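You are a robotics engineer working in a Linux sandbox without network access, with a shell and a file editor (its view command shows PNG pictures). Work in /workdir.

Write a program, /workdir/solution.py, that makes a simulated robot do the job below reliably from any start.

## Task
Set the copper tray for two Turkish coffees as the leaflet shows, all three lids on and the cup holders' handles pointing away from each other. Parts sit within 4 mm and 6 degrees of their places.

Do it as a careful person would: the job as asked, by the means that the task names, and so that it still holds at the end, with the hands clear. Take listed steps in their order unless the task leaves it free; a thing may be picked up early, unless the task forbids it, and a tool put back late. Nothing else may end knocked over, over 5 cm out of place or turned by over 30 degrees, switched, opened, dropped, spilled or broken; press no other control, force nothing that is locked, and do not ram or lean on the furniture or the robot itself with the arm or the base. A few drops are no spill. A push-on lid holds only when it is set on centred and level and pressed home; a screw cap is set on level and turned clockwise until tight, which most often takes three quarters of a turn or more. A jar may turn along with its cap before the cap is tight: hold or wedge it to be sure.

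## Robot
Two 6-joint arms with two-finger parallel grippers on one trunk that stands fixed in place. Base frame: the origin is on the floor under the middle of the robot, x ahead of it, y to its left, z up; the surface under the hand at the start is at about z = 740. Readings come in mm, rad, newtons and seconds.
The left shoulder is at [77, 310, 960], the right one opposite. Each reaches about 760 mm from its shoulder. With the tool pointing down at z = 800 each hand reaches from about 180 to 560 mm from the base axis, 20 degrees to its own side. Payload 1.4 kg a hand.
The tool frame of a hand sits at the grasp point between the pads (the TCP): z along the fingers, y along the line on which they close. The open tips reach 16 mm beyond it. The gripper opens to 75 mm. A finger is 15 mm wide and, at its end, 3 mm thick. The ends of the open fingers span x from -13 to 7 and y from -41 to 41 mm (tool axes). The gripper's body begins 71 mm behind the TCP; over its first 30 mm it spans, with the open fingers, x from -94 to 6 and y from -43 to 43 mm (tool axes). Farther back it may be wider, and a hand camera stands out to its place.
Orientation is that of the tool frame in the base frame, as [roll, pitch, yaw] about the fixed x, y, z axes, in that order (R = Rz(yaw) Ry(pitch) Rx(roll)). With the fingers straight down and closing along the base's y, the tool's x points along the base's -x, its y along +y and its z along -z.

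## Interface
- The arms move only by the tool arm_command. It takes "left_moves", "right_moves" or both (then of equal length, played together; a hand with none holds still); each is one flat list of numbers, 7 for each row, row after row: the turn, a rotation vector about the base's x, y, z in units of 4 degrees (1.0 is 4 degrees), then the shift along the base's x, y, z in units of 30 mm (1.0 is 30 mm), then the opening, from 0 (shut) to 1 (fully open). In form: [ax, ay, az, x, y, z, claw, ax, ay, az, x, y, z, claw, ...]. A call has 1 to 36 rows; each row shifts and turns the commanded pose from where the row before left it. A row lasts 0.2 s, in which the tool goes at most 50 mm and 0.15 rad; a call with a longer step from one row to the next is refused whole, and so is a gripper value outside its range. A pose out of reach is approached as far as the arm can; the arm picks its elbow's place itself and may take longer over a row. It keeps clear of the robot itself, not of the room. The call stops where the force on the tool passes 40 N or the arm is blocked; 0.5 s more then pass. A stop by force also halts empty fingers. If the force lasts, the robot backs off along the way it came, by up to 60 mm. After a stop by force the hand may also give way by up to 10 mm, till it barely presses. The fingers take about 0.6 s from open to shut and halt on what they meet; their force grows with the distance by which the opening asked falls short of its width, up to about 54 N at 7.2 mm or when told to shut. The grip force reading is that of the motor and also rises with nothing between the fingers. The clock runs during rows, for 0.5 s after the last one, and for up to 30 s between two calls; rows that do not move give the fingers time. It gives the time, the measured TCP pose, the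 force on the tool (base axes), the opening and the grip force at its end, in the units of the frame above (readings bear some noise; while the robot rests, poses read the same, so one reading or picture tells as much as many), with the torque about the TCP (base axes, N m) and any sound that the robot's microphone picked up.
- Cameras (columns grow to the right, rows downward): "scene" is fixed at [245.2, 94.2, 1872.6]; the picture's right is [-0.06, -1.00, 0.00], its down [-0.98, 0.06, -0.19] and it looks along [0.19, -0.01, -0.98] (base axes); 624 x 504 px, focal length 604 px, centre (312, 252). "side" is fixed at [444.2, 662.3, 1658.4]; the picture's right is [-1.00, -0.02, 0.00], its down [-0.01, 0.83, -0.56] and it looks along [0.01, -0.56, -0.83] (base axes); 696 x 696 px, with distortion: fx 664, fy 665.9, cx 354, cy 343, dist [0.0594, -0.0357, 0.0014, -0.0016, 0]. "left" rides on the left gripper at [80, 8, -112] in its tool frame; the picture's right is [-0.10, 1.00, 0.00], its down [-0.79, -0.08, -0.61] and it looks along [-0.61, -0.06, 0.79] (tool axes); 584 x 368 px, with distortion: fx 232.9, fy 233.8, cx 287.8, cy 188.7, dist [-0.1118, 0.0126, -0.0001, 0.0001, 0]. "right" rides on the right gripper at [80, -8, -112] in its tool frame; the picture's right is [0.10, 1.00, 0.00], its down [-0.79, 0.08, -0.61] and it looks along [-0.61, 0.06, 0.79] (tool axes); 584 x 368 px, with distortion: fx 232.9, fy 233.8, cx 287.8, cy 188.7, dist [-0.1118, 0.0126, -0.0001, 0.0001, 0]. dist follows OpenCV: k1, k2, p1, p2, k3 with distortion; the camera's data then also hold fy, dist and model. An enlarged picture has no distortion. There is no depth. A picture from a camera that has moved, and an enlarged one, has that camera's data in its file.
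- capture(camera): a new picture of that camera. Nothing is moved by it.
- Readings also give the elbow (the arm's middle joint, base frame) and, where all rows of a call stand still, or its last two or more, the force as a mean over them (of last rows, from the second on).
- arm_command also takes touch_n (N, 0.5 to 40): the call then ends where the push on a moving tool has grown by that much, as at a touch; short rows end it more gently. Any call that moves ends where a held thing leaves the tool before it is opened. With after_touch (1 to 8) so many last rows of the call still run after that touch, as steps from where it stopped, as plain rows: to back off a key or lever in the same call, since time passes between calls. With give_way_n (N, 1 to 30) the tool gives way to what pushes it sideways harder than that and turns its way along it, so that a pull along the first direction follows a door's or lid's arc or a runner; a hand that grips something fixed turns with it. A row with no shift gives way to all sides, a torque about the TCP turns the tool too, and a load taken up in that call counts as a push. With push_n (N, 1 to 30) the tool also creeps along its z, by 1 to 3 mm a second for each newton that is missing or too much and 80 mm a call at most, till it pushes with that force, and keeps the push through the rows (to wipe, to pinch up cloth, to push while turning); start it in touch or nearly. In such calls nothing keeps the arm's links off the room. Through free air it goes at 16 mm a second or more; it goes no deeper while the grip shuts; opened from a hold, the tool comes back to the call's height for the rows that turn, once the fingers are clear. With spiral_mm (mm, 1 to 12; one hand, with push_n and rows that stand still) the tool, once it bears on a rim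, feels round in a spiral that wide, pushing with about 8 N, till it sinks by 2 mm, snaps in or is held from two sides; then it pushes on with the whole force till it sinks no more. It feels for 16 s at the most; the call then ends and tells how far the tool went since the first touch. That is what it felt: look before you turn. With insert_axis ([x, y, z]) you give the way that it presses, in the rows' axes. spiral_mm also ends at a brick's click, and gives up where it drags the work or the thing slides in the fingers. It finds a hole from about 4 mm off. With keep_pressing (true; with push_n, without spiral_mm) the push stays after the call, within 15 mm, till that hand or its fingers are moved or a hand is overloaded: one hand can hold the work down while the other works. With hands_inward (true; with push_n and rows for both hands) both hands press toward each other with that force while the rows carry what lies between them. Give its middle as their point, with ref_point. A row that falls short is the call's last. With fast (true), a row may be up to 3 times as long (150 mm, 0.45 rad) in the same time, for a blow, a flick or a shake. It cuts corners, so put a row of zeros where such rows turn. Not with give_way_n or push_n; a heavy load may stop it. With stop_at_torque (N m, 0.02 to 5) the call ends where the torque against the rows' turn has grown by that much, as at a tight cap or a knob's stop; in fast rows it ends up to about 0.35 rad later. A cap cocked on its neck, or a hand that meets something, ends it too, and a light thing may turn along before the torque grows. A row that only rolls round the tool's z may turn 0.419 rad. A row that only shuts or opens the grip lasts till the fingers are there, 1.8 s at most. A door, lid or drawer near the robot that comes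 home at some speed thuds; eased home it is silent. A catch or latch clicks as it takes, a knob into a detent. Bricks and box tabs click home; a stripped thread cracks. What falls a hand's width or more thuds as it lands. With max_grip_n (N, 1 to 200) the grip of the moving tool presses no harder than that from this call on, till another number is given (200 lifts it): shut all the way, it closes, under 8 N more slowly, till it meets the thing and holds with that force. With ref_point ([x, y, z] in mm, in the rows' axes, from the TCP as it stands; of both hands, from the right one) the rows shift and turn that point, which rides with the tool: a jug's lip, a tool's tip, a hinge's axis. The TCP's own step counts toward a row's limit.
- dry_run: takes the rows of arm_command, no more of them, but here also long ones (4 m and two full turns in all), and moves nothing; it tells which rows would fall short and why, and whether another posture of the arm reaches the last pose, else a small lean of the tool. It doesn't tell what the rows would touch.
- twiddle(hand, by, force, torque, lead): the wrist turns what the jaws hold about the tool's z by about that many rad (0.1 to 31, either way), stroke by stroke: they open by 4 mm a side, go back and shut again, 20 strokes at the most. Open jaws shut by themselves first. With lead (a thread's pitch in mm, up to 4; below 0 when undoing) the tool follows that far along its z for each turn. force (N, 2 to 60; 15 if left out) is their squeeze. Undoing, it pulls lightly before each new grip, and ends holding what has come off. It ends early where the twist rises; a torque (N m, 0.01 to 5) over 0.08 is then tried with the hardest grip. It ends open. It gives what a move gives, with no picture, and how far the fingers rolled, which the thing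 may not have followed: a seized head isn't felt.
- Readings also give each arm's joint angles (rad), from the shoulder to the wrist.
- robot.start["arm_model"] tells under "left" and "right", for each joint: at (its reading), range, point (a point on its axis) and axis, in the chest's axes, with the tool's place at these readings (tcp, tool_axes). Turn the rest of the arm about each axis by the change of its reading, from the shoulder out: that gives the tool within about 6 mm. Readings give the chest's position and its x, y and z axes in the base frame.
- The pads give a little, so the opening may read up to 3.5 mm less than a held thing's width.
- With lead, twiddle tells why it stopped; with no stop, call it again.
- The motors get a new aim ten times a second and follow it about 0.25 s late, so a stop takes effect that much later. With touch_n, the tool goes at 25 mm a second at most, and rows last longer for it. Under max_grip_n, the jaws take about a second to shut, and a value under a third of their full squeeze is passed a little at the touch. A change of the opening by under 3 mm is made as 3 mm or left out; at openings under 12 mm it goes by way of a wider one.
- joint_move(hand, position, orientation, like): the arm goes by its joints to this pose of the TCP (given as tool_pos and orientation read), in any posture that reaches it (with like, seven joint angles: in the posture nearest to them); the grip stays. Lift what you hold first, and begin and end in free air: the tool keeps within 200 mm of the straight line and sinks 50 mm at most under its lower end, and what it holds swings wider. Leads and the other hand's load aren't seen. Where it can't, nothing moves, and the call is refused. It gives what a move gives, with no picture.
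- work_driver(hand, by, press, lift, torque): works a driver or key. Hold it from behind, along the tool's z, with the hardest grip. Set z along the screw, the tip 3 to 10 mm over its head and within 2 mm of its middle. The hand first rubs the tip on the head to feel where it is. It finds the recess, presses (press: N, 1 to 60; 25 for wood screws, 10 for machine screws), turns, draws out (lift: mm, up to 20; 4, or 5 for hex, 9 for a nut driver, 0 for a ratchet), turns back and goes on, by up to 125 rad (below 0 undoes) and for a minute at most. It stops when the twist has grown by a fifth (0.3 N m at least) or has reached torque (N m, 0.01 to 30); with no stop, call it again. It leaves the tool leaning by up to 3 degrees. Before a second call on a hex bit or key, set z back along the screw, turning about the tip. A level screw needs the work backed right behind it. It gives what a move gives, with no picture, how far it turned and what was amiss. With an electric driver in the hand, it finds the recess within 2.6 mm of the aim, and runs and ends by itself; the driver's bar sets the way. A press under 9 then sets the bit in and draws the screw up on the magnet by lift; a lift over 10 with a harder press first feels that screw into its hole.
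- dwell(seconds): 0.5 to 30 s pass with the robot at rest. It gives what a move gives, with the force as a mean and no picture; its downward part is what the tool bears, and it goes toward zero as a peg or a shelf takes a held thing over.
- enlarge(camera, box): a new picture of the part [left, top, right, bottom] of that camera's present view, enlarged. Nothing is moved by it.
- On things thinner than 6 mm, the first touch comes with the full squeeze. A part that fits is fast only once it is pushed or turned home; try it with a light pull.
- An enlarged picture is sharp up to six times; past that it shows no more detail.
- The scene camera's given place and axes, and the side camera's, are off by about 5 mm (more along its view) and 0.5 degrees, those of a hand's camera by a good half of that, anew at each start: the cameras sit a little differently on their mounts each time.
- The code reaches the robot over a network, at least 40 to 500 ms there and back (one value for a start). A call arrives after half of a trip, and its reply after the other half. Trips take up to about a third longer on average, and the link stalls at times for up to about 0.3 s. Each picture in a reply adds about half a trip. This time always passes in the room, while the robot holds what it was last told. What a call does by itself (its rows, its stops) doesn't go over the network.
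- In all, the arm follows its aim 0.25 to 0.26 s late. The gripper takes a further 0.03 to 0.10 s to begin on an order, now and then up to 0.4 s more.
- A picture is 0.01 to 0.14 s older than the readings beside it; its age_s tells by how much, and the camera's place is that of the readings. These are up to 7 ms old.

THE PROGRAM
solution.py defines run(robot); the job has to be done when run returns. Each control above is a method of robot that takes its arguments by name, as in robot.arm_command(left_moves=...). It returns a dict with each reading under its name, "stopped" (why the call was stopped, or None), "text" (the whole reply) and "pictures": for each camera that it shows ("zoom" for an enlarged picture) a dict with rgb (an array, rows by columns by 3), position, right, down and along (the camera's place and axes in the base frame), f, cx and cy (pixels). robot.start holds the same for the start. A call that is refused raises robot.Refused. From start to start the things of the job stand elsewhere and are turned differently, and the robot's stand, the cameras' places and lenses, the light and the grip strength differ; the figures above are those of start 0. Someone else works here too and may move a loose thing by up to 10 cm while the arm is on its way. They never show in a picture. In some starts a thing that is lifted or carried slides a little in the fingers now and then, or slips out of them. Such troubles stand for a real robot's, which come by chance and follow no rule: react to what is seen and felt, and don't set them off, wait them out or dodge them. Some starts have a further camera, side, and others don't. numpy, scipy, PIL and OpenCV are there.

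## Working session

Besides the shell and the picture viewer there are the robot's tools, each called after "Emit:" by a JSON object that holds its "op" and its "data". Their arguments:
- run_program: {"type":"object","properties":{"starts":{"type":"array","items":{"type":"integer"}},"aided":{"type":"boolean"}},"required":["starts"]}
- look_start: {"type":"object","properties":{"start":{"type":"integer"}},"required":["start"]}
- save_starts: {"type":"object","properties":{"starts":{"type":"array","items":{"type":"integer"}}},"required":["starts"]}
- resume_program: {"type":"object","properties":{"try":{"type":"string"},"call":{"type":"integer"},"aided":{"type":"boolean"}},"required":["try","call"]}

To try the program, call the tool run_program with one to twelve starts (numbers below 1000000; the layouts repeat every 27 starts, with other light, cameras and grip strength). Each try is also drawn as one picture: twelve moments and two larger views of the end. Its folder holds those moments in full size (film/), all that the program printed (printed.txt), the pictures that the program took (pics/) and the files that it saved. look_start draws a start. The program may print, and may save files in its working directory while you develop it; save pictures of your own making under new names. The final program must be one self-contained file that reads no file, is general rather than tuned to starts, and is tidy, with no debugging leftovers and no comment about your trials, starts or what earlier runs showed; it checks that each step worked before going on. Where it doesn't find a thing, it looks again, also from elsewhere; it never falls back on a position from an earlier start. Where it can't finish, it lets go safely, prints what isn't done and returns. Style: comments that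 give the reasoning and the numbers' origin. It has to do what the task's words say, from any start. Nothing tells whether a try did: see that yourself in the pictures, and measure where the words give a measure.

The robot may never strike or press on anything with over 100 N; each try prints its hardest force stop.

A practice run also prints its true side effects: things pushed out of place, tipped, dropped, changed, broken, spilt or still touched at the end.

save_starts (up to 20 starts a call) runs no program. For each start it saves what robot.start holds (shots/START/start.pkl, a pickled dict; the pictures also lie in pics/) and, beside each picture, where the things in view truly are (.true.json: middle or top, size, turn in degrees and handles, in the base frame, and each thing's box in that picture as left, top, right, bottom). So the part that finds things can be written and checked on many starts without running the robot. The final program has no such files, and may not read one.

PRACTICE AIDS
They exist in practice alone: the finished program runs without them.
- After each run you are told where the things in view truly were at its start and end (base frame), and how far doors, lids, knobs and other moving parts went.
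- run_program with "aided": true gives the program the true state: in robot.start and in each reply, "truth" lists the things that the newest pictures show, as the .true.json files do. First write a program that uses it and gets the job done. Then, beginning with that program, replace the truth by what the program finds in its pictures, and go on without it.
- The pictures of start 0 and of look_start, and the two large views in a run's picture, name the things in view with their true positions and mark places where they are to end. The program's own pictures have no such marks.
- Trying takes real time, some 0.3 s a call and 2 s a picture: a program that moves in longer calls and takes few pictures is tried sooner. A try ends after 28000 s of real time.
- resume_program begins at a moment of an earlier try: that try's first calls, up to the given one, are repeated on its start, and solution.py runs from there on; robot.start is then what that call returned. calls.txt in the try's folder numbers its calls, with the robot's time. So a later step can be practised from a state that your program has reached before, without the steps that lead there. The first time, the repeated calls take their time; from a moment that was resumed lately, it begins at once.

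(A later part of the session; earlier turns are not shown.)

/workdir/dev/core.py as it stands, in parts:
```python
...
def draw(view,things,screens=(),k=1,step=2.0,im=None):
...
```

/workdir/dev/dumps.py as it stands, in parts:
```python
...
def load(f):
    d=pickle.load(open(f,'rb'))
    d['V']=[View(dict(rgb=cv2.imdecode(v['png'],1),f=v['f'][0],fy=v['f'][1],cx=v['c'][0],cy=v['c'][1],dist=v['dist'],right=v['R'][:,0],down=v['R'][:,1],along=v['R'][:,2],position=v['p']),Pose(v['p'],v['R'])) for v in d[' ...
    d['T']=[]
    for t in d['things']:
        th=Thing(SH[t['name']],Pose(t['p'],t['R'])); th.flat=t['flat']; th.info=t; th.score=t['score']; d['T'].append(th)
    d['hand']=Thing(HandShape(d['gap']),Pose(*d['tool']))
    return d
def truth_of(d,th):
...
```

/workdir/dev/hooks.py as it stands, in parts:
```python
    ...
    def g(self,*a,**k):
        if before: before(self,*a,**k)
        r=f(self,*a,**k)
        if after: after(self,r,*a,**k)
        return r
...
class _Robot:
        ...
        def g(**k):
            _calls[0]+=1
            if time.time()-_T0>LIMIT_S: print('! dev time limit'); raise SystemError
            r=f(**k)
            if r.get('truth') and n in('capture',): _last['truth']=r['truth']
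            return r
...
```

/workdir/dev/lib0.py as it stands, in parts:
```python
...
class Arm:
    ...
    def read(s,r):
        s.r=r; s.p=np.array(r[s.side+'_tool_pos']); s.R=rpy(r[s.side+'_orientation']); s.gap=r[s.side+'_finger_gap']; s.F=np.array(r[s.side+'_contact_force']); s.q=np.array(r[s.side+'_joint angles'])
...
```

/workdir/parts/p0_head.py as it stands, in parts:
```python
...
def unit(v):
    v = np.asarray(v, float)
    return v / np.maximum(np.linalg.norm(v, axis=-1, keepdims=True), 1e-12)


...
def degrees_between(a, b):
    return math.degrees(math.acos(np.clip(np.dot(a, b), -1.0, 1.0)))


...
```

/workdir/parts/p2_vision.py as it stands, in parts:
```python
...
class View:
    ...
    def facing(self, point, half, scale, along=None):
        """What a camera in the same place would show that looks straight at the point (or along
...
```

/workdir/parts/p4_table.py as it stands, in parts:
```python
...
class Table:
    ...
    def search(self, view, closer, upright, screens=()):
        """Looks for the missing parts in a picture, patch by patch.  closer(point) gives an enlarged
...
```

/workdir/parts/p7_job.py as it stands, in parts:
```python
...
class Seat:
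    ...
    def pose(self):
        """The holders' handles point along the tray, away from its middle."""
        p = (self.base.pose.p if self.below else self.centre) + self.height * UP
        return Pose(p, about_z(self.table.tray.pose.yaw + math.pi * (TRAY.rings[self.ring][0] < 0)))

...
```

```bash
cd /workdir && sed -n 291,540p parts/p7*
```

```text
                        return self.aside(part), None
                    parts, seats = [part], [seat]
        if not parts:
            raise Trouble(f'no {shape.name} is found')
        for relays in (False, True):
            moves = {(part, seat): first_move(self.table, self.arms, part, seat.pose, relays)
                     for part in parts for seat in seats}
            pairs = min((list(zip(parts, order)) for order in (seats, seats[::-1])),
                        key=lambda pairs: sum(min(moves[pair].cost, 99) for pair in pairs))
            part, seat = min(pairs, key=lambda pair: moves[pair].cost)
            if moves[part, seat].cost < RELAY + 2:
                break
        if self.topmost(part) is not part:
            return self.aside(part), None
        if np.isfinite(moves[part, seat].cost):
            return moves[part, seat], seat
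        near = sorted(self.loose_parts, key=lambda other: np.linalg.norm(other.middle - part.middle))[1:5]
        for others in [[other] for other in near] + [near]:
            if others and np.isfinite(first_move(self.table.without(others), self.arms, part, seat.pose).cost):
                return self.aside(others[0]), None
        raise Trouble(f'no grasp takes the {shape.name} to its place')

    def topmost(self, part):
        """The highest of the parts that stand in or on this one, or itself."""
        return max((other for other in self.loose_parts
                    if np.linalg.norm((other.middle - part.middle)[:2]) < part.shape.radius - 5),
                   key=lambda other: other.middle[2])

    def aside(self, part):
        move = first_move(self.table, self.arms, self.topmost(part), None)
        if not np.isfinite(move.cost):
            raise Trouble(f'a {move.part.shape.name} is in the way and cannot be moved')
        return move

    # -------------------------------------------------------------- taking and setting down

    def take(self, move):
        arm, part, hold = move.arm, move.part, HOLDS[move.part.shape]
        shy = 3.0 * (part.shape is CUP and self.table.on_tray(part.middle))      # or its holder may come along

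        def over(distance):
            pose = part.pose * move.stance.open * move.grip
            return pose.shifted(distance * away(part.shape, pose.R) + shy * UP)

        def find(level):
            if not self.look(arm, part.middle, {part: unsure(part, level)}) or part.score < FOUND or self.stale:
                part.doubted = True
                raise Trouble(f'the {part.shape.name} or a thing near it is not where it was')
        arm.opening, arm.busy_with = opening_for(part.shape, part.pose), part.shape
        self.travel(arm, over(HOVER))
        find(4)
        arm.line(over(20), 12)
        find(2)
        arm.line(over(0), 7)
        find(1.5)
        for _ in range(7):
            miss = over(0).p - arm.tool.p
            if np.linalg.norm(miss[:2]) > 1.2 or abs(miss @ arm.tool.R[:, 1]) > 0.7 and part.shape is not SAUCER:
                arm.trim(arm.tool.p, miss, np.zeros(3))
            elif abs(miss[2]) > 1.5:
                arm.line(arm.tool.shifted(miss), 4)
        grip, held_at = arm.tool.inverse() * part.pose, part.pose * move.stance.shut * move.grip
        arm.fingers(0, max_grip_n=GRIP_FORCE)
        if not hold.fits(arm.gap):
            raise Trouble(f'the fingers closed to {arm.gap:.0f} mm on the {part.shape.name}')
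        if part.shape is SAUCER:                           # the pinch turns its wall between the pads
            grip = Pose(move.grip.inverse().p + [grip.p[0] - (move.stance.open * move.grip).inverse().p[0], 0, 0],
                        move.grip.R.T)
        grip.p[1] = move.grip.inverse().p[1]               # the fingers draw it to their middle
        arm.held, arm.grip, arm.source, part.flat = part, grip, part.pose, False
        arm.line(held_at.shifted((15 + hold.entry) * UP), 8)
        self.look(arm, part.middle, {part: spread_of(2.5 if part.shape is SAUCER else 1.2, 2.5, 5, 5)})
        if part.score < FOUND:
            raise Trouble(f'the {part.shape.name} does not sit in the fingers as it should')

    def stance_for(self, arm, place):
        """The best stance for letting the load go at that place, and its cost."""
        part = arm.held
        stances = TURNS[:1] if part.shape is HOLDER else stances_of(part.shape)
        costs = grasp_costs(self.table, arm, part, place, [arm.grip.inverse()], HOLDS[part.shape].narrow, stances)[0]
        return costs.min(), stances[costs.argmin()]

    def put(self, arm, seat, relay=None):
        """Sets the load on its seat, or down on the table at the relay pose."""
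        part, hold = arm.held, HOLDS[arm.held.shape]
        cost, stance = self.stance_for(arm, relay or seat.pose)
        if not np.isfinite(cost):
            raise Trouble(f'the {part.shape.name} cannot be set down as it is held')
        axes = ((relay or seat.pose) * stance.shut).R @ arm.grip.R.T
        # A tipped saucer goes down 4 mm short, so that the far edge of its foot lands well inside
        # the ring, and is then slid on till that edge all but touches the ring.
        ahead = -((relay or seat.pose) * stance.shut).R[:, 1] * [1, 1, 0] * (stance.slant > 0 and not relay)

        def place(on=-4.0):
            return ((relay or seat.pose) * stance.shut).shifted(on * ahead)

        def over(height):
            """The tool's pose that has the load so high over its place.  A round part may have any turn."""
            goal, R = place(), axes @ arm.grip.R
            if part.shape is not HOLDER:
                goal = Pose(goal.p, swing(R[:, 2], goal.axis) @ R)
            return goal.shifted(height * UP) * arm.grip.inverse()

        def off(on=-4.0):
            miss = place(on).p - part.pose.p
            return np.linalg.norm(miss[:2]), -miss[2], math.degrees(np.linalg.norm(turn_of(over(0).R @ arm.tool.R.T)))

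        def trim(on=-4.0):
            for _ in range(3):
                if off(on)[0] > 0.7 or off(on)[2] > 1:
                    arm.trim(part.pose.p, place(on).p - part.pose.p, turn_of(over(0).R @ arm.tool.R.T))

        def look(base=0.2):
            targets = {} if relay else {thing: spread_of(base, 0.01, 0.01, 0.01) for thing in seat.under}
            seen = self.look(arm, part.middle if relay else (part.pose.p + place().p) / 2 + 10 * UP, targets)
            if not relay and (not seen or part.score < 0.35):
                raise Trouble(f'the {part.shape.name} or its place is not seen')
        self.travel(arm, over(hold.entry + 30))
        look(base=1.5)
        for attempt in range(4):
            arm.line(over(hold.entry), 8)
            for _ in range(3):
                look(base=0.5 if attempt else 0.2)
                aside, above, askew = off()
                if aside < (4 if relay else 1.5 if ahead.any() else 1) and (relay or askew < 1.5):
                    break
                if above < hold.entry - 3:
                    arm.line(over(hold.entry), 8)
                trim()
            # The aim lies 3 mm too deep, which the soft arm turns into a push of a newton or two.
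            arm.line(arm.tool.shifted(place().p - part.pose.p - 3 * UP), 5, learn=False)
            if ahead.any():
                arm.line(arm.tool.shifted(place(0.8).p - part.pose.p - 2 * UP), 2, learn=False)
            look()
            if ahead.any() and off(0.8)[0] > 1.2:
                trim(0.8)
                look()
            aside, above, askew = off(0.8)
            # The steeper the camera looks down, the less it tells of heights.
            down = above < 1.8 + 2 * unit(part.middle - (arm.tool * arm.mount).p)[2] ** 2
            if down and (relay or aside < 2.2 and askew < 3):
                break
        else:
            if above > 7 and not relay:
                raise Trouble(f'the {part.shape.name} does not go down into its place')
        # The plays of a stack may add up to more than is allowed; a low part can draw it back to the middle.
        if not relay and part.shape in (HOLDER, CUP) and np.linalg.norm((seat.centre - part.pose.p)[:2]) > 2:
            arm.trim(part.pose.p, 0.7 * (seat.centre - part.pose.p), np.zeros(3))
        self.let_go(arm, stance)
        under = {} if relay else {thing: spread_of(0.7, 0.01, 0.01, 1) for thing in seat.under}
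        self.look(arm, part.middle, {part: spread_of(2, 1.5, 3, 3), **under})
        settled = part.score > 0.35 and part.tilt < 3.6 and abs(part.pose.p[2] - (relay or seat.pose).p[2]) < 7
        if settled:
            part.flat, part.pose = True, part.shape.resting(part.middle, (relay or seat.pose).p[2], part.pose.yaw)
        arm.line(arm.tool.shifted(25 * away(part.shape, arm.tool.R)), 12)
        arm.busy_with = None
        if not self.look(arm, part.middle, {part: unsure(part, 1.5)}) or part.score < 0.35:
            part.doubted = True
            raise Trouble(f'the {part.shape.name} is not where it was set down')
        if not relay:
            aside, twist = seat.errors(part)
            if settled and aside < 3.8 and twist < 4:
                seat.part, self.mishaps = part, []

    @staticmethod
    def let_go(arm, stance):
        """Opens the fingers and draws them back.  A saucer's rim rides down on the lower finger."""
        part, grip, arm.held = arm.held, arm.grip, None
        arm.fingers(HOLDS[part.shape].narrow)
        if stance.slant:
            part.pose = part.pose * stance.shut.inverse()
            arm.line(part.pose * stance.open * grip.inverse(), 4, learn=False)
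        arm.line(arm.tool.shifted(20 * away(part.shape, arm.tool.R)), 7, learn=False)

    # -------------------------------------------------------------- the whole of it

    def free_hands(self):
        """After a mishap: sets down what is still held, and draws the hands back."""
        for arm in self.arms:
            if arm.held:
                arm.fingers(0)
                if HOLDS[arm.held.shape].fits(arm.gap):
                    arm.line(arm.tool.shifted(10 * UP), 8, learn=False)
                    places = [pose * stance.open for pose in relay_poses(self.table, arm.held)
                              for stance in (TURNS[::6] if arm.held.shape is HOLDER else TURNS[:1])] or [arm.source]
                    self.put(arm, None, min(places, key=lambda pose: self.stance_for(arm, pose)[0]
                                            + np.linalg.norm(pose.p - arm.tool.p) / 200))
                else:                                      # it has slipped out, and may lie anywhere
                    self.table.parts.remove(arm.held)
                    arm.held = None
            if arm.busy_with:
                arm.fingers(HOLDS[arm.busy_with].narrow)
                arm.line(arm.tool.shifted(40 * away(arm.busy_with, arm.tool.R)), 10, learn=False)
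                arm.busy_with = None

    def open_seats(self):
        """The empty seats of the first step that isn't done."""
        return next((seats for step in self.steps if (seats := [seat for seat in step if not seat.part])), [])

    def work(self):
        """Goes on till a look from above finds every part on its seat."""
        while self.moves < MOVES:
            if self.stale:
                self.survey()
            seats = self.open_seats()
            if not seats:
                return
            move, seat = self.choose(seats)
            if not move.arm.aligned:
                self.align(move.arm)
                continue
            self.moves += 1
            self.take(move)
            self.put(move.arm, seat, move.relay)
            if all(seat.part for seat in seats) and not self.stale:
                self.inspect()

    def give_up(self):
        """Leaves nothing in the hands, and the hands clear of the table."""
        for action in (self.free_hands, *(partial(self.park, arm) for arm in self.arms)):
            with suppress(Trouble, self.robot.Refused):
                action()


def run(robot):
    job = Job(robot)
    for _ in range(TRIES):
        try:
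            job.free_hands()
            job.work()
            break
        except (Trouble, robot.Refused) as trouble:
            print('Trouble:', trouble)
            job.stale = True
            job.mishaps.append(str(trouble))
            if len(job.mishaps) > 6:
                break
            if len(job.mishaps) % 3 == 0:          # the arms' idea of their own places may be at fault
                for arm in job.arms:
                    arm.forget()
    job.give_up()
    undone = [seat.shape.name for seat in job.seats if not seat.part]
    print('Not done: ' + ', '.join(undone) if undone or not job.seats else 'Done: the tray is set.')
```

```bash
cd /workdir && cat dev/hooks.py dev/build.py dev/ed.py dev/t23.py dev/sh.py dev/dumps.py dev/core.py
```

```text
# ---- dev hooks
import time, pickle, traceback, os
np.set_printoptions(precision=1,suppress=True,linewidth=170)
def _draw(view,things,screens=(),step=3.0):
    im=view.rgb.copy()
    for t in things:
        rows=t.edges(view.pose.p,step,screens)
        if not len(rows): continue
        uv,n,sc,_=view.across(rows); uv=uv+n*(rows[:,10]*sc*(rows[:,9]==PLAIN))[:,None]
        for (u,v),kind,ok in zip(uv,rows[:,9],view.shows(rows[:,:3])):
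            if ok: cv2.circle(im,(int((u-.5)*16),int((v-.5)*16)),14,[(0,255,0),(0,0,255),(255,0,255)][int(kind)],-1,cv2.LINE_AA,4)
    return im
_N=[0]; _last={}; _calls=[0]
_fit=fit
def fit(views,things,freedoms,*a,**k):
    _fit(views,things,freedoms,*a,**k); _last.update(views=views,things=things,freedoms=freedoms,screens=a[1] if len(a)>1 else ())
    if len(views)==2:
        _N[0]+=1; os.makedirs('dbg',exist_ok=True)
        im=np.hstack([cv2.resize(_draw(v,things,a[1]),(584,368)) for v in views]); cv2.imwrite(f'dbg/{_N[0]:03d}.jpg',im[...,::-1],[1,88])
        e=freedoms[0]
        print(f'   L{_N[0]} c{_calls[0]} eye',e.moved[:3],np.degrees(e.moved[3:]),'|',' '.join(f'{f.members[0].shape.name}{f.moved[:3]}{np.degrees(f.moved[3:])}' for f in freedoms[1:] if len(f.members)==1 and f.members[0] in _last.get('focus',())),'|',' '.join(f'{t.shape.name}:{t.score:.2f}/{t.seen}' for t in things if t.seen))
def _wrap(cls,name,before=None,after=None):
    f=getattr(cls,name)
    def g(self,*a,**k):
        if before: before(self,*a,**k)
        r=f(self,*a,**k)
        if after: after(self,r,*a,**k)
        return r
    setattr(cls,name,g)
_wrap(Job,'look',lambda s,arm,point,targets,*a,**k:_last.update(focus=list(targets)+[arm.held]))
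_wrap(Job,'survey',None,lambda s,r:print(f'SURVEY c{_calls[0]} t{time.time()-_T0:.0f} tray',s.table.tray.pose.p,f'{math.degrees(s.table.tray.pose.yaw):.0f}','; '.join(f'{p.shape.name}{p.middle.round().astype(int).tolist()} {p.score:.2f}/{p.gold:.2f}'+(f' T{p.tilt:.0f}' if p.tilt>1 else '') for p in s.table.parts),'MISSING',[m.name for m in s.table.missing()]))
_wrap(Job,'choose',None,lambda s,r,seats:print(f'CHOOSE c{_calls[0]} t{time.time()-_T0:.0f}',r[0].part.shape.name,r[0].part.middle,r[0].arm.name,f'cost {r[0].cost:.1f} lean {degrees_between((r[0].part.pose*r[0].stance.open*r[0].grip).axis,-UP):.0f}',r[1] and r[1].ring,r[0].relay and (r[0].relay.p,r[0].relay.axis)))
_wrap(Arm,'fingers',None,lambda s,r,o,**k:print('   fingers',o,'gap',s.gap))
_wrap(Arm,'calibrate',lambda s:_last.update(m=s.mount),lambda s,r:print('   mount',r,s.mount.p-_last['m'].p))
_wrap(Arm,'line',None,lambda s,r,goal,*a,**k:print('   line miss',s.tool.p-goal.p,'sag',s.sag*1e3) if VERBOSE else None)
def _placed(s,r,arm,seat,relay=None):
    p=_last['load']; g=relay or seat.pose
    print(f'PUT c{_calls[0]}',p.shape.name,'relay' if relay else 'ok' if seat.part else 'REJECT',p.pose.p-g.p,f'tilt {p.tilt:.1f} score {p.score:.2f} yaw {math.degrees(wrap(p.pose.yaw-g.yaw)) if p.shape is HOLDER else 0:.1f}')
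_wrap(Job,'put',lambda s,arm,*a:_last.update(load=arm.held),_placed)
_wrap(Job,'sits',None,lambda s,r,seat,view,cov:print('   sits' if r else 'UNSEAT',seat.shape.name,seat.ring,f'{seat.part.score:.2f}/{seat.part.seen} aside %.1f twist %.1f'%seat.errors(seat.part),f'tilt {seat.part.tilt:.1f}'))
_seek=seek
def seek(view,part,*a):
    p,s0=part.pose,part.score; r=_seek(view,part,*a)
    if r: print('SEEK',part.shape.name,bool(a[1]),f'{s0:.2f}->{part.score:.2f}',part.pose.p-p.p,np.degrees(turn_of(part.pose.R@p.R.T)))
    return r
_wrap(Arm,'trim',None,lambda s,r,p,shift,angle:print('   trim',shift,np.degrees(angle)))
VERBOSE=False; LIMIT_S=4500; TRIES=8
_TN={SAUCER:'metal saucer',HOLDER:'cup holder',CUP:'porcelain cup',CUP_LID:'small cup lid',GLASS:'small water glass',BOWL:'footed sweet bowl',BOWL_LID:'large sweet lid',TRAY:'copper coffee tray'}
def _true(thing):
    c=[t for t in _last.get('truth',[]) if t['name']==_TN[thing.shape]]
    if not c: return None,None
    t=min(c,key=lambda t:np.linalg.norm(t['centre']-thing.middle)); p=np.array(t['centre'],float)
    if thing.shape is HOLDER: p-=9.5*about_z(math.radians(t['yaw']))[:,0]
    return p,t
def _cmp(s,r,arm,point,targets,*a,**k):
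    tp,tt=_true(s.table.tray)
    if tp is None or not s.table.on_tray(point): return
    out=[]
    for th in {*targets,arm.held}-{None,s.table.tray}:
        p,t=_true(th)
        if p is None: continue
        e=s.table.tray.pose.into(th.middle); tr=Pose([*tp[:2],740],about_z(math.radians(tt['yaw']))).into(p)
        ring=min(TRAY.rings.values(),key=lambda r:np.hypot(*(e[:2]-r[:2])))
        out.append(f"{th.shape.name} est{e-[*ring[:2],0]} T{th.tilt:.1f} true{tr-[*ring[:2],0]} T{t['tilt']}")
    print('      =',' ; '.join(out),'tray',tp[:2],tt['yaw'],'view',s.table.tray.pose.R.T@unit(point-(arm.tool*arm.mount).p))
_wrap(Job,'look',None,_cmp)
def _chk(s,r,arm,seat,relay=None):
    if seat and seat.part and seat.shape is SAUCER and 'truth' in _last:
        s.park(arm); wide=View(s.robot.start['pictures']['scene']); v=enlarged(s.robot,'scene',wide,s.table.tray.middle,170); tray=Thing(TRAY,s.table.tray.pose); p=Thing(SAUCER,seat.part.pose)
        fit([v],[tray],[loose(tray,3,.01,.01,1)],[6,4,2.5,1.5],s.riders); fit([v],[p],[loose(p,3,.01,.01,1)],[5,3,1.5],[])
        print('SCENE saucer',tray.pose.into(p.pose.p)[:2]-TRAY.rings[seat.ring][:2],tray.score,p.score)


class _Robot:
    def __init__(s,r): s._r=r; s.start=r.start; s.Refused=r.Refused
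    def __getattr__(s,n):
        f=getattr(s._r,n)
        def g(**k):
            _calls[0]+=1
            if time.time()-_T0>LIMIT_S: print('! dev time limit'); raise SystemError
            r=f(**k)
            if r.get('truth') and n in('capture',): _last['truth']=r['truth']
            return r
        return g
_run=run
def run(robot):
    global _T0; _T0=time.time()
    try: _run(_Robot(robot))
    except Trouble: traceback.print_exc(file=__import__('sys').stdout)
    print('real time',time.time()-_T0)
DUMP=True
def _dump(s,r,arm,views,point,targets,astray):
    if not DUMP or not r: return
    os.makedirs('dump',exist_ok=True)
    pickle.dump(dict(views=[dict(png=cv2.imencode('.png',v.rgb)[1],f=v.f,c=v.centre,dist=v.dist,p=v.pose.p,R=v.pose.R) for v in views],
        things=[dict(name=t.shape.name,p=t.pose.p,R=t.pose.R,flat=t.flat,score=t.score,held=t is arm.held,fitted=t in _last['things'],rider=t in s.riders,target=t in targets) for t in s.table.things],
        tool=(arm.tool.p,arm.tool.R),gap=arm.gap,side=arm.side,truth=_last.get('truth'),point=point),open(f'dump/{_N[0]:03d}.pkl','wb'))
_wrap(Job,'match',None,_dump)
def _inf(s,r,arm,place):
    if not np.isfinite(r[0]) and not _last.get('inf'):
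        import copy; a=copy.copy(arm); a.robot=None; _last['inf']=1; print('! infinite stance',r[0],place.p)
        P=lambda q:(q.p,q.R)
        pickle.dump(dict(things=[(t.shape.name,P(t.pose),t is arm.held) for t in s.table.things],grip=P(arm.grip),place=P(place),state=arm.state,mount=P(arm.mount),side=arm.side,heights=s.table.ground.heights),open('inf.pkl','wb'))
_wrap(Job,'stance_for',None,_inf)
SURVEY_ONLY=False
def _save_table(s,r):
    P=lambda q:(q.p,q.R)
    if not os.path.exists('table.pkl'): pickle.dump(dict(things=[(t.shape.name,P(t.pose),t.flat) for t in s.table.things],ground=dict(s.table.ground.__dict__,aside=None),start={k:v for k,v in s.robot.start.items() if k!='truth'}),open('table.pkl','wb'))
    if SURVEY_ONLY: raise SystemError
_wrap(Job,'survey',None,_save_table)

_F=[]
def _f0(s,path,learn=True): _last['f']=(s.q.copy(),s.heading.copy(),s.sag.copy())
def _f1(s,r,path,learn=True):
    _F.append(dict(kind='follow',side=s.side,learn=learn,q0=_last['f'][0],h0=_last['f'][1],sag=_last['f'][2],h=s.heading.copy(),path=np.array(path[-4:]),n=len(path),q=s.q.copy(),aim=joints_for(s.aim.p,s.aim.R,s.side)[0],held=s.held and s.held.shape.name,c=_calls[0])); pickle.dump(_F,open('follow.pkl','wb'))
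_wrap(Arm,'follow',_f0,_f1)
def _t1(s,r,*a):
    _F.append(dict(kind='trim',side=s.side,q0=_last['f'][0],h0=_last['f'][1],sag=_last['f'][2],h=s.heading.copy(),q=s.q.copy(),aim=joints_for(s.aim.p,s.aim.R,s.side)[0],held=s.held and s.held.shape.name,c=_calls[0]))
_wrap(Arm,'trim',lambda s,*a:_f0(s,0),_t1)
import glob,sys
def source(upto=None):
    return ''.join(open(f).read() for f in sorted(glob.glob('/workdir/parts/p*.py')) if upto is None or f.split('/')[-1]<upto)
if __name__=='__main__':
    s=source()
    if 'dev' in sys.argv:
        s+=open('/workdir/dev/hooks.py').read()+'''
_run2=run
def run(robot):
    import contextlib
    with open('log.txt','w',buffering=1) as f, contextlib.redirect_stdout(f):
        try: _run2(robot)
        except Exception: traceback.print_exc(file=f)
    print(''.join(l[:200] for l in open('log.txt') if l.startswith(('!','real','Trouble','Done','Not done')) or 'Error' in l or 'Trouble:' in l))
'''
    open('/workdir/solution.py','w').write(s); print(len(s.splitlines()),'lines')
def sub(path, old, new, count=1):
    path='/workdir/'+({'0':'parts/p0_head.py','1':'parts/p1_shapes.py','2':'parts/p2_vision.py','3':'parts/p3_kin.py','4':'parts/p4_table.py','5':'parts/p5_arm.py','6':'parts/p6_plan.py','7':'parts/p7_job.py','H':'dev/hooks.py'}.get(str(path),path))
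    s=open(path).read()
    assert s.count(old)>=1, (path, old)
    assert count!=1 or s.count(old)==1, ('many', old)
    open(path,'w').write(s.replace(old,new))
from dumps import *
import json
def curve(view,holder,screens,angles,tol=1.0,base=0.35):
    start,out=holder.pose,[]
    for angle in angles:
        holder.pose=start*Pose(R=about_z(angle))
        rows=holder.edges(view.pose.p,3.0,screens,handle_only=True); rows=rows[view.shows(rows[:,:3],3)]
        if not len(rows): out.append((0,0)); continue
        _,offset,strength,_=view.measure(rows,3.0)
        out.append((((strength*np.exp(-0.5*(offset/tol)**2)).max(axis=1)-base).sum(),len(rows)))
    holder.pose=start
    return np.array(out)
A=np.radians(np.arange(-180,180,2.5))
def report(tag,view,h,screens,true):
    c=curve(view,h,screens,A); d=np.degrees(wrap(A+h.pose.yaw-math.radians(true))); near=np.abs(d)<6
    k=np.argmax(np.where(near,c[:,0],-99)); o=np.argmax(np.where(np.abs(d)>10,c[:,0],-99))
    return f'{tag} true {c[k,0]:.1f}/{c[k,1]:.0f}@{d[k]:.0f} other {c[o,0]:.1f}/{c[o,1]:.0f}@{d[o]:.0f}',c[k,0],c[o,0]
if __name__=='__main__':
  if sys.argv[1]=='scene':
    fs=sorted(glob.glob('/workdir/runs/029_start1/pics/*_zoom.png'),key=lambda f:int(f.split('/')[-1].split('_')[0]))
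    for lo,hi,dump,true in ((615,645,132,13),(770,800,158,24),(820,850,179,24),(950,975,209,30),(1000,1030,220,30),(1100,1120,241,30)):
        d=load(f'/workdir/runs/029_start1/dump/{dump:03d}.pkl'); h=[t for t in d['T'] if t.shape is HOLDER][1]
        T=[t for t in d['T'] if not t.info['held']]
        for f in fs:
            if lo<=int(f.split('/')[-1].split('_')[0])<=hi:
                j=json.load(open(f.replace('.png','.json')))
                if j['position'][2]<1500 or j['f']<2500: continue
                v=View(dict(j,rgb=cv2.imread(f)[...,::-1].copy()))
                if np.linalg.norm(v.project(h.middle)[0][0]-v.size/2)<60:
                    fit([v],[h],[loose(h,2,.01,.01,.01)],[5,3,1.5],T,with_handle=False)
                    print(report(f[-13:],v,h,T,true)[0])
  else:
    R=[]
    for f in sorted(glob.glob('/workdir/runs/02[79]*/dump/*.pkl'))[::3]:
        d=pickle.load(open(f,'rb'))
        if not any(t['name']=='holder' and (t['held'] or t['target']) for t in d['things']): continue
        d=load(f)
        for h in d['T']:
            if h.shape is HOLDER and (h.info['held'] or h.info['target']) and h.tilt<10:
                p,t=truth_of(d,h)
                if t:
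                    s,a,b=report(f[14:],d['V'][0],h,[d['hand']]+[x for x in d['T'] if x.info['fitted']],t['yaw']); R.append((a,b))
                    if b>1.5 or a<0: print(s,flush=True)
    R=np.array(R); print(len(R),np.percentile(R,[0,10,25,50,90,100],axis=0))
import sys,glob,cv2,numpy as np
d=sorted(glob.glob(f'/workdir/runs/{sys.argv[1]}*'))[-1]; half='h' in sys.argv
ns=[a for a in sys.argv[2:] if a!='h']
ims=[cv2.imread(f'{d}/dbg/{int(n):03d}.jpg') for n in ns]
for n,i in zip(ns,ims): cv2.putText(i,n,(4,18),0,.6,(255,0,255),2)
if half:
    ims=[i[:,:584] for i in ims]; ims+=[0*ims[0]]*(len(ims)%2); ims=[np.hstack(ims[k:k+2]) for k in range(0,len(ims),2)]
cv2.imwrite('/workdir/pics/a.png',np.vstack(ims))
from core import *
SH={s.name:s for s in list(PARTS)+[TRAY]}
TN={v:k for k,v in NAMES.items()}
def load(f):
    d=pickle.load(open(f,'rb'))
    d['V']=[View(dict(rgb=cv2.imdecode(v['png'],1),f=v['f'][0],fy=v['f'][1],cx=v['c'][0],cy=v['c'][1],dist=v['dist'],right=v['R'][:,0],down=v['R'][:,1],along=v['R'][:,2],position=v['p']),Pose(v['p'],v['R'])) for v in d['views']]
    d['T']=[]
    for t in d['things']:
        th=Thing(SH[t['name']],Pose(t['p'],t['R'])); th.flat=t['flat']; th.info=t; th.score=t['score']; d['T'].append(th)
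    d['hand']=Thing(HandShape(d['gap']),Pose(*d['tool']))
    return d
def truth_of(d,th):
    c=[t for t in d['truth'] or [] if t['name']==TN[th.shape]]
    if not c: return None,None
    def mid(t):
        p=np.array(t['centre'],float)
        return p-9.5*about_z(math.radians(t['yaw']))[:,0]*(th.shape is HOLDER)
    t=min(c,key=lambda t:np.linalg.norm(mid(t)-th.middle))
    return (mid(t),t) if np.linalg.norm(mid(t)-th.middle)<22 else (None,None)
import sys,pickle,glob,time; sys.path.insert(0,'/workdir/dev')
import build as _b
for _f in sorted(glob.glob('/workdir/parts/p*.py')): exec(compile(open(_f).read(),_f,'exec'),globals())
from mont import mont
np.set_printoptions(precision=2,suppress=True,linewidth=170)
NAMES={'metal saucer':SAUCER,'cup holder':HOLDER,'porcelain cup':CUP,'small cup lid':CUP_LID,'small water glass':GLASS,'footed sweet bowl':BOWL,'large sweet lid':BOWL_LID,'copper coffee tray':TRAY}
def from_truth(t):
    sh=NAMES[t['name']]; R=about_z(np.radians(t['yaw'])); c=np.array(t['centre'])
    if sh is TRAY: return Thing(sh,Pose([c[0],c[1],740],R))
    if sh is HOLDER: c=c-R[:,0]*9.5
    return Thing(sh,Pose(c-[0,0,sh.height/2] if t['tilt'] else [c[0],c[1],t['foot_top_z'][0]],R))
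def draw(view,things,screens=(),k=1,step=2.0,im=None):
    im=cv2.resize(view.rgb,None,fx=k,fy=k,interpolation=cv2.INTER_CUBIC) if im is None else im
    for t in things:
        rows=t.edges(view.pose.p,step,screens)
        if not len(rows): continue
        uv,n,sc,_=view.across(rows); uv=uv+n*(rows[:,10]*sc*(rows[:,9]==PLAIN))[:,None]
        for (u,v),kind,ok in zip(uv*k,rows[:,9],view.shows(rows[:,:3])):
            if ok: cv2.circle(im,(int((u-.5)*16),int((v-.5)*16)),14,[(0,255,0),(0,0,255),(255,0,255)][int(kind)],-1,cv2.LINE_AA,4)
    return im
```

```bash
cd /workdir && grep -n "Trouble\|SURVEY\|CHOOSE" runs/029_start9/log.txt | head -50; grep -n "Trouble\|SURVEY\|CHOOSE" runs/029_start20/log.txt | head -30
```

```text
1:SURVEY c27 t77 tray [493.3  79.5 740. ] 4 saucer[323, -177, 748] 0.93/0.94; saucer[402, 292, 752] 0.76/0.70 T3; cup lid[606, -293, 771] 0.82/0.87; cup lid[541, 368, 771] 0.77/0.89; cup[544, -176, 771] 0.83/0.90; holder[383, -300, 770] 0.74/0.67 T24; bowl lid[645, -96, 776] 0.86/0.78 T11; glass[644, 376, 784] 0.70/0.61; cup[557, 258, 771] 0.77/0.78; holder[339, 440, 762] 0.62/0.54; bowl[635, 298, 766] 0.68/0.52 T2; glass[742, -318, 761] 0.77/0.69 T87 MISSING []
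2:CHOOSE c27 t78 bowl [634.6 298.1 766.2] left cost 1.0 lean 32 bowl None
8:CHOOSE c34 t89 bowl [634.6 298.1 766.2] left cost 1.1 lean 32 bowl None
38:CHOOSE c77 t145 bowl lid [645.1 -96.3 776.5] right cost 1.9 lean 38 bowl None
44:CHOOSE c84 t155 bowl lid [645.1 -96.3 776.5] right cost 1.9 lean 39 bowl None
81:CHOOSE c138 t225 glass [644.3 376.4 784.3] left cost 1.5 lean 37 glass- None
102:CHOOSE c170 t276 glass [ 742.  -318.4  761. ] right cost 13.6 lean 45 glass+ (array([264.1, 163.9, 759.3]), array([-0.1,  1. ,  0. ]))
104:Trouble: the glass or a thing near it is not where it was
108:SURVEY c198 t313 tray [493.2  79.5 740. ] 4 saucer[323, -177, 748] 0.93/0.94; saucer[402, 292, 752] 0.74/0.68 T4; cup lid[606, -293, 771] 0.82/0.87; cup lid[541, 368, 771] 0.76/0.90; cup[544, -176, 771] 0.84/0.90; holder[383, -300, 770] 0.75/0.67 T25; bowl lid[491, 117, 811] 0.89/0.83; glass[409, 133, 780] 0.72/0.59; cup[557, 258, 771] 0.77/0.79; holder[339, 440, 762] 0.61/0.53; bowl[490, 116, 766] 0.66/0.23; glass[742, -318, 761] 0.77/0.68 T87 MISSING []
109:CHOOSE c198 t317 glass [ 742.  -318.4  761. ] right cost 13.4 lean 45 glass+ (array([264.1, 163.9, 759.3]), array([-0.1,  1. ,  0. ]))
111:Trouble: the glass or a thing near it is not where it was
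115:SURVEY c224 t348 tray [493.2  79.5 740. ] 4 saucer[323, -177, 748] 0.93/0.94; saucer[402, 292, 752] 0.77/0.71 T2; cup lid[606, -293, 771] 0.81/0.85; cup lid[541, 368, 771] 0.76/0.90; cup[544, -176, 771] 0.84/0.90; holder[383, -300, 770] 0.75/0.67 T25; bowl lid[491, 117, 811] 0.88/0.83; glass[409, 133, 780] 0.72/0.60; cup[557, 258, 771] 0.77/0.79; holder[339, 440, 762] 0.62/0.54; bowl[490, 116, 766] 0.66/0.23; glass[742, -318, 761] 0.77/0.68 T87 MISSING []
116:CHOOSE c224 t353 glass [ 742.  -318.4  761. ] right cost 13.3 lean 45 glass+ (array([264.1, 163.9, 759.3]), array([-0.1,  1. ,  0. ]))
118:Trouble: the glass or a thing near it is not where it was
122:SURVEY c250 t387 tray [493.2  79.5 740. ] 4 saucer[323, -177, 748] 0.93/0.94; saucer[402, 292, 752] 0.76/0.71 T2; cup lid[606, -293, 771] 0.82/0.86; cup lid[541, 368, 771] 0.77/0.90; cup[544, -176, 771] 0.84/0.90; holder[383, -300, 770] 0.75/0.67 T25; bowl lid[491, 117, 811] 0.89/0.83; glass[409, 133, 780] 0.72/0.60; cup[557, 258, 771] 0.77/0.79; holder[339, 440, 762] 0.62/0.54; bowl[490, 116, 766] 0.66/0.23; glass[742, -318, 761] 0.77/0.69 T87 MISSING []
123:CHOOSE c250 t392 glass [ 742.  -318.4  761. ] right cost 13.3 lean 45 glass+ (array([264.1, 163.9, 759.3]), array([-0.1,  1. ,  0. ]))
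128:CHOOSE c256 t410 glass [ 742.  -318.4  761. ] right cost 13.1 lean 45 glass+ (array([264.1, 163.9, 759.3]), array([-0.1,  1. ,  0. ]))
130:Trouble: the glass or a thing near it is not where it was
134:SURVEY c282 t443 tray [493.2  79.5 740. ] 4 saucer[323, -177, 748] 0.93/0.94; saucer[402, 292, 752] 0.74/0.68 T4; cup lid[606, -293, 771] 0.82/0.86; cup lid[541, 368, 771] 0.76/0.90; cup[544, -176, 771] 0.84/0.90; holder[383, -300, 770] 0.75/0.68 T25; bowl lid[491, 117, 811] 0.89/0.83; glass[409, 133, 780] 0.72/0.59; cup[557, 258, 771] 0.77/0.79; holder[339, 440, 762] 0.61/0.53; bowl[490, 116, 766] 0.73/0.49; glass[742, -318, 761] 0.77/0.68 T87 MISSING []
135:CHOOSE c282 t448 glass [ 742.  -318.4  761. ] right cost 13.1 lean 45 glass+ (array([264.1, 163.9, 759.3]), array([-0.1,  1. ,  0. ]))
137:Trouble: the glass or a thing near it is not where it was
141:SURVEY c308 t482 tray [493.2  79.5 740. ] 4 saucer[323, -177, 748] 0.93/0.94; saucer[402, 292, 752] 0.75/0.69 T3; cup lid[606, -293, 771] 0.82/0.86; cup lid[541, 368, 771] 0.75/0.90; cup[544, -176, 771] 0.84/0.90; holder[383, -300, 770] 0.75/0.68 T24; bowl lid[491, 117, 811] 0.89/0.83; glass[409, 133, 780] 0.72/0.60; cup[557, 258, 771] 0.77/0.79; holder[339, 440, 762] 0.62/0.54; bowl[490, 116, 766] 0.73/0.49; glass[742, -318, 761] 0.78/0.70 T87 MISSING []
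142:CHOOSE c308 t489 glass [ 742.  -318.4  760.9] right cost 13.2 lean 45 glass+ (array([264.1, 163.9, 759.3]), array([-0.1,  1. ,  0. ]))
144:Trouble: the glass or a thing near it is not where it was
148:SURVEY c334 t524 tray [493.2  79.5 740. ] 4 saucer[323, -177, 748] 0.93/0.94; saucer[402, 292, 752] 0.77/0.71 T2; cup lid[606, -293, 771] 0.83/0.86; cup lid[541, 368, 771] 0.77/0.90; cup[544, -176, 771] 0.84/0.90; holder[383, -300, 770] 0.75/0.68 T25; bowl lid[491, 117, 811] 0.89/0.83; glass[409, 133, 780] 0.72/0.59; cup[557, 258, 771] 0.77/0.79; holder[339, 440, 762] 0.62/0.54; bowl[490, 116, 766] 0.73/0.49; glass[742, -318, 761] 0.77/0.69 T87 MISSING []
149:CHOOSE c334 t529 glass [ 742.  -318.4  761. ] right cost 13.2 lean 45 glass+ (array([264.1, 163.9, 759.3]), array([-0.1,  1. ,  0. ]))
154:CHOOSE c340 t545 glass [ 742.  -318.4  761. ] right cost 13.2 lean 45 glass+ (array([264.1, 163.9, 759.3]), array([-0.1,  1. ,  0. ]))
156:Trouble: the glass or a thing near it is not where it was
1:SURVEY c27 t90 tray [516.  78. 740.] -89 saucer[387, -144, 757] 0.91/0.90 T17; holder[373, -300, 769] 0.87/0.86 T16; cup lid[560, 454, 771] 0.80/0.80; bowl lid[616, -170, 776] 0.86/0.76; cup[534, -189, 771] 0.81/0.94; cup[540, 311, 771] 0.77/0.72; saucer[447, 321, 756] 0.71/0.67; cup lid[576, -337, 772] 0.77/0.86 T18; glass[660, 408, 781] 0.75/0.70; bowl[633, 317, 770] 0.72/0.59; holder[414, 547, 762] 0.70/0.63; glass[722, -363, 761] 0.76/0.67 T88 MISSING []
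2:CHOOSE c27 t90 bowl [632.7 316.5 770.1] left cost 1.0 lean 30 bowl None
8:CHOOSE c34 t99 bowl [632.7 316.5 770.1] left cost 1.0 lean 30 bowl None
27:CHOOSE c66 t138 bowl lid [ 615.6 -170.1  776.2] right cost 2.0 lean 37 bowl None
33:CHOOSE c73 t147 bowl lid [ 615.6 -170.1  776.2] right cost 2.2 lean 45 bowl None
100:CHOOSE c160 t247 glass [660.1 408.3 780.7] left cost 1.6 lean 37 glass- None
126:CHOOSE c197 t298 glass [ 722.2 -362.6  761.1] right cost 12.3 lean 45 glass+ (array([300.6, 203.7, 759.7]), array([-0.,  1.,  0.]))
129:Trouble: the glass or a thing near it is not where it was
133:SURVEY c233 t358 tray [516.   78.2 740. ] -89 saucer[387, -144, 759] 0.91/0.90 T17; holder[373, -300, 769] 0.87/0.86 T16; cup lid[561, 456, 767] 0.79/0.78; bowl lid[552, 81, 811] 0.83/0.80; cup[534, -189, 771] 0.83/0.94; cup[540, 311, 771] 0.77/0.72; saucer[447, 321, 756] 0.71/0.66; cup lid[576, -337, 772] 0.76/0.87 T18; glass[574, 161, 780] 0.63/0.48; bowl[553, 80, 766] 0.49/0.09; holder[414, 547, 762] 0.71/0.63; glass[722, -363, 761] 0.76/0.67 T88 MISSING []
134:CHOOSE c233 t364 glass [ 722.2 -362.6  761.1] right cost 12.4 lean 45 glass+ (array([300.5, 203.7, 759.7]), array([-0.,  1.,  0.]))
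137:Trouble: the glass or a thing near it is not where it was
141:SURVEY c268 t426 tray [516.   78.2 740. ] -89 saucer[387, -144, 759] 0.91/0.90 T17; holder[373, -300, 769] 0.87/0.85 T16; cup lid[561, 456, 767] 0.80/0.79; bowl lid[552, 81, 811] 0.82/0.79; cup[534, -189, 771] 0.82/0.94; cup[540, 311, 771] 0.77/0.72; saucer[447, 321, 756] 0.71/0.67; cup lid[576, -337, 772] 0.76/0.87 T18; glass[574, 161, 780] 0.64/0.50; bowl[553, 80, 766] 0.49/0.09; holder[414, 547, 762] 0.70/0.63; glass[722, -363, 761] 0.76/0.66 T88 MISSING []
142:CHOOSE c268 t432 glass [ 722.2 -362.6  761.1] right cost 12.4 lean 45 glass+ (array([300.6, 203.7, 759.7]), array([-0.,  1.,  0.]))
145:Trouble: the glass or a thing near it is not where it was
149:SURVEY c303 t496 tray [516.   78.2 740. ] -89 saucer[387, -144, 759] 0.91/0.90 T17; holder[373, -300, 769] 0.87/0.86 T16; cup lid[561, 456, 767] 0.79/0.79; bowl lid[552, 81, 811] 0.82/0.80; cup[534, -189, 771] 0.82/0.94; cup[540, 311, 771] 0.77/0.72; saucer[447, 321, 756] 0.71/0.67; cup lid[576, -337, 772] 0.76/0.86 T18; glass[574, 161, 780] 0.63/0.48; bowl[553, 80, 766] 0.49/0.09; holder[414, 547, 762] 0.70/0.63; glass[722, -363, 761] 0.76/0.66 T88 MISSING []
150:CHOOSE c303 t505 glass [ 722.2 -362.6  761.1] right cost 12.4 lean 45 glass+ (array([300.5, 203.7, 759.7]), array([-0.,  1.,  0.]))
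155:CHOOSE c309 t525 glass [ 722.2 -362.6  761.1] right cost 12.3 lean 45 glass+ (array([300.5, 203.7, 759.7]), array([-0.,  1.,  0.]))
159:Trouble: the glass or a thing near it is not where it was
163:SURVEY c341 t564 tray [516.   78.3 740. ] -89 saucer[387, -144, 759] 0.91/0.91 T17; holder[373, -300, 769] 0.87/0.86 T16; cup lid[561, 456, 767] 0.79/0.79; bowl lid[552, 81, 811] 0.82/0.79; cup[534, -189, 771] 0.82/0.94; cup[540, 311, 771] 0.77/0.73; saucer[447, 321, 756] 0.71/0.67; cup lid[576, -337, 772] 0.76/0.86 T18; glass[574, 161, 780] 0.63/0.49; bowl[553, 80, 766] 0.57/0.54; holder[414, 547, 762] 0.70/0.63; glass[722, -363, 761] 0.76/0.66 T88 MISSING []
164:CHOOSE c341 t570 glass [ 722.2 -362.6  761.1] right cost 12.4 lean 45 glass+ (array([300.6, 203.7, 759.7]), array([-0.,  1.,  0.]))
167:Trouble: the glass or a thing near it is not where it was
171:SURVEY c376 t628 tray [516.   78.2 740. ] -89 saucer[387, -144, 759] 0.91/0.90 T17; holder[373, -300, 769] 0.88/0.86 T16; cup lid[561, 456, 767] 0.79/0.78; bowl lid[552, 81, 811] 0.82/0.78; cup[534, -189, 771] 0.82/0.94; cup[540, 311, 771] 0.77/0.72; saucer[447, 321, 756] 0.71/0.66; cup lid[576, -337, 772] 0.77/0.87 T18; glass[574, 161, 780] 0.64/0.49; bowl[553, 80, 766] 0.57/0.54; holder[414, 547, 762] 0.70/0.63; glass[722, -363, 761] 0.76/0.67 T88 MISSING []
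172:CHOOSE c376 t634 glass [ 722.3 -362.6  761. ] right cost 12.4 lean 45 glass+ (array([300.6, 203.7, 759.6]), array([-0.,  1.,  0.]))
176:Trouble: the glass or a thing near it is not where it was
180:SURVEY c408 t671 tray [516.   78.2 740. ] -89 saucer[387, -144, 759] 0.91/0.90 T17; holder[373, -300, 769] 0.87/0.86 T16; cup lid[561, 456, 767] 0.79/0.78; bowl lid[552, 81, 811] 0.82/0.79; cup[534, -189, 771] 0.82/0.94; cup[540, 311, 771] 0.77/0.72; saucer[447, 321, 756] 0.71/0.67; cup lid[576, -337, 772] 0.76/0.87 T18; glass[574, 161, 780] 0.64/0.49; bowl[553, 80, 766] 0.57/0.54; holder[414, 547, 762] 0.71/0.63; glass[722, -363, 761] 0.76/0.67 T88 MISSING []
181:CHOOSE c408 t678 glass [ 722.2 -362.6  761.1] right cost 12.4 lean 45 glass+ (array([300.5, 203.7, 759.7]), array([-0.,  1.,  0.]))
186:CHOOSE c414 t697 glass [ 722.2 -362.6  761.1] right cost 12.3 lean 45 glass+ (array([300.5, 203.7, 759.7]), array([-0.,  1.,  0.]))
190:Trouble: the glass or a thing near it is not where it was
```

```bash
cd /workdir && sed -n 102,104p runs/029_start9/log.txt | cut -c1-400; sed -n 126,129p runs/029_start20/log.txt | cut -c1-400; python - <<'E'
import re
a=open('/workdir/runs/029_start9/log.txt').read().splitlines()[102]
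b=open('/workdir/runs/029_start20/log.txt').read().splitlines()[126:128]
import cv2,numpy as np
n=lambda s:int(re.search(r'L(\d+)',s).group(1))
ims=[cv2.imread(f'/workdir/runs/029_start9/dbg/{n(a):03d}.jpg')]+[cv2.imread(f'/workdir/runs/029_start20/dbg/{n(x):03d}.jpg') for x in b if ' L' in x]
cv2.imwrite('/workdir/pics/a.png',np.vstack(ims))
E
```

```text
CHOOSE c170 t276 glass [ 742.  -318.4  761. ] right cost 13.6 lean 45 glass+ (array([264.1, 163.9, 759.3]), array([-0.1,  1. ,  0. ]))
   L39 c175 eye [1.1 1.4 0.2] [ 0.2 -0.  -0. ] | glass[ 0.2 -1.3 -0.3][ 0.1 -0.5 -0.1] | cup lid:0.76/62 glass:0.45/160
Trouble: the glass or a thing near it is not where it was
CHOOSE c197 t298 glass [ 722.2 -362.6  761.1] right cost 12.3 lean 45 glass+ (array([300.6, 203.7, 759.7]), array([-0.,  1.,  0.]))
   L45 c201 eye [-1.6  0.1  1.3] [-0.   0.2  0.1] | glass[ 2.8 -3.7  2.1][4.  4.3 2.3] | cup lid:0.72/75 glass:0.48/161
   L46 c204 eye [-0.5  1.5  0.6] [0.  0.1 0.1] | glass[ 0.3 -1.8  0.3][-0.2 -0.2 -0.3] | cup lid:0.67/40 glass:0.41/161
Trouble: the glass or a thing near it is not where it was
```

View /workdir/pics/a.png

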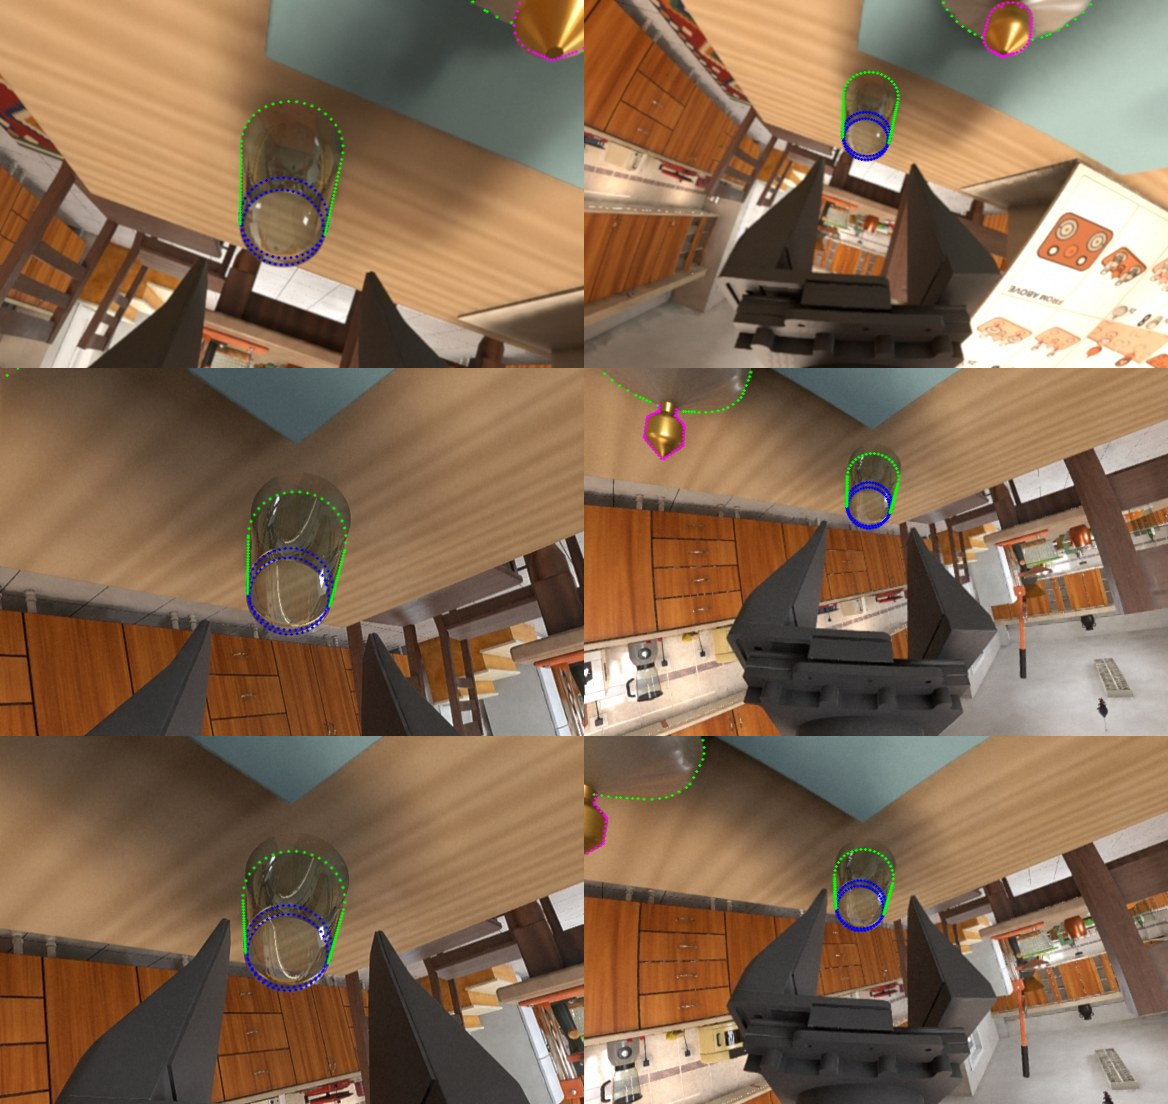

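```bash
cd /workdir/dev && cat > t24.py <<'E'
from dumps import *
ims=[]
for f in ['029_start9/dump/039','029_start20/dump/045','029_start20/dump/046']:
    d=load(f'/workdir/runs/{f}.pkl'); g=[t for t in d['T'] if t.info['target']][0]; v=d['V'][0]
    p,t=truth_of(d,g); print(f,g.middle,g.pose.axis,t and (t['centre'],t['yaw'],t['tilt']),'eye',v.pose.p, 'view vs axis',degrees_between(unit(g.middle-v.pose.p),g.pose.axis))
    w=v.facing(g.middle,45,4.5)
    ims.append(np.vstack([w.rgb,draw(w,[g],step=3)]))
cv2.imwrite('/workdir/pics/a.png',np.hstack(ims)[...,::-1])
E
python t24.py
```

```text
029_start9/dump/039 [ 742.22 -319.69  760.66] [0.99 0.11 0.06] ([748.0, -314.0, 761.0], -90.0, 87) eye [ 561.37 -318.78  844.02] view vs axis 28.73267613788035
029_start20/dump/045 [ 725.07 -366.31  763.28] [ 0.74 -0.67 -0.06] ([733.0, -375.0, 760.0], -137.0, 87) eye [ 566.27 -256.48  846.29] view vs axis 21.00726128544768
029_start20/dump/046 [ 725.35 -368.11  763.53] [ 0.74 -0.67 -0.06] ([733.0, -375.0, 760.0], -137.0, 87) eye [ 586.85 -268.26  832.12] view vs axis 19.68815307450348
```

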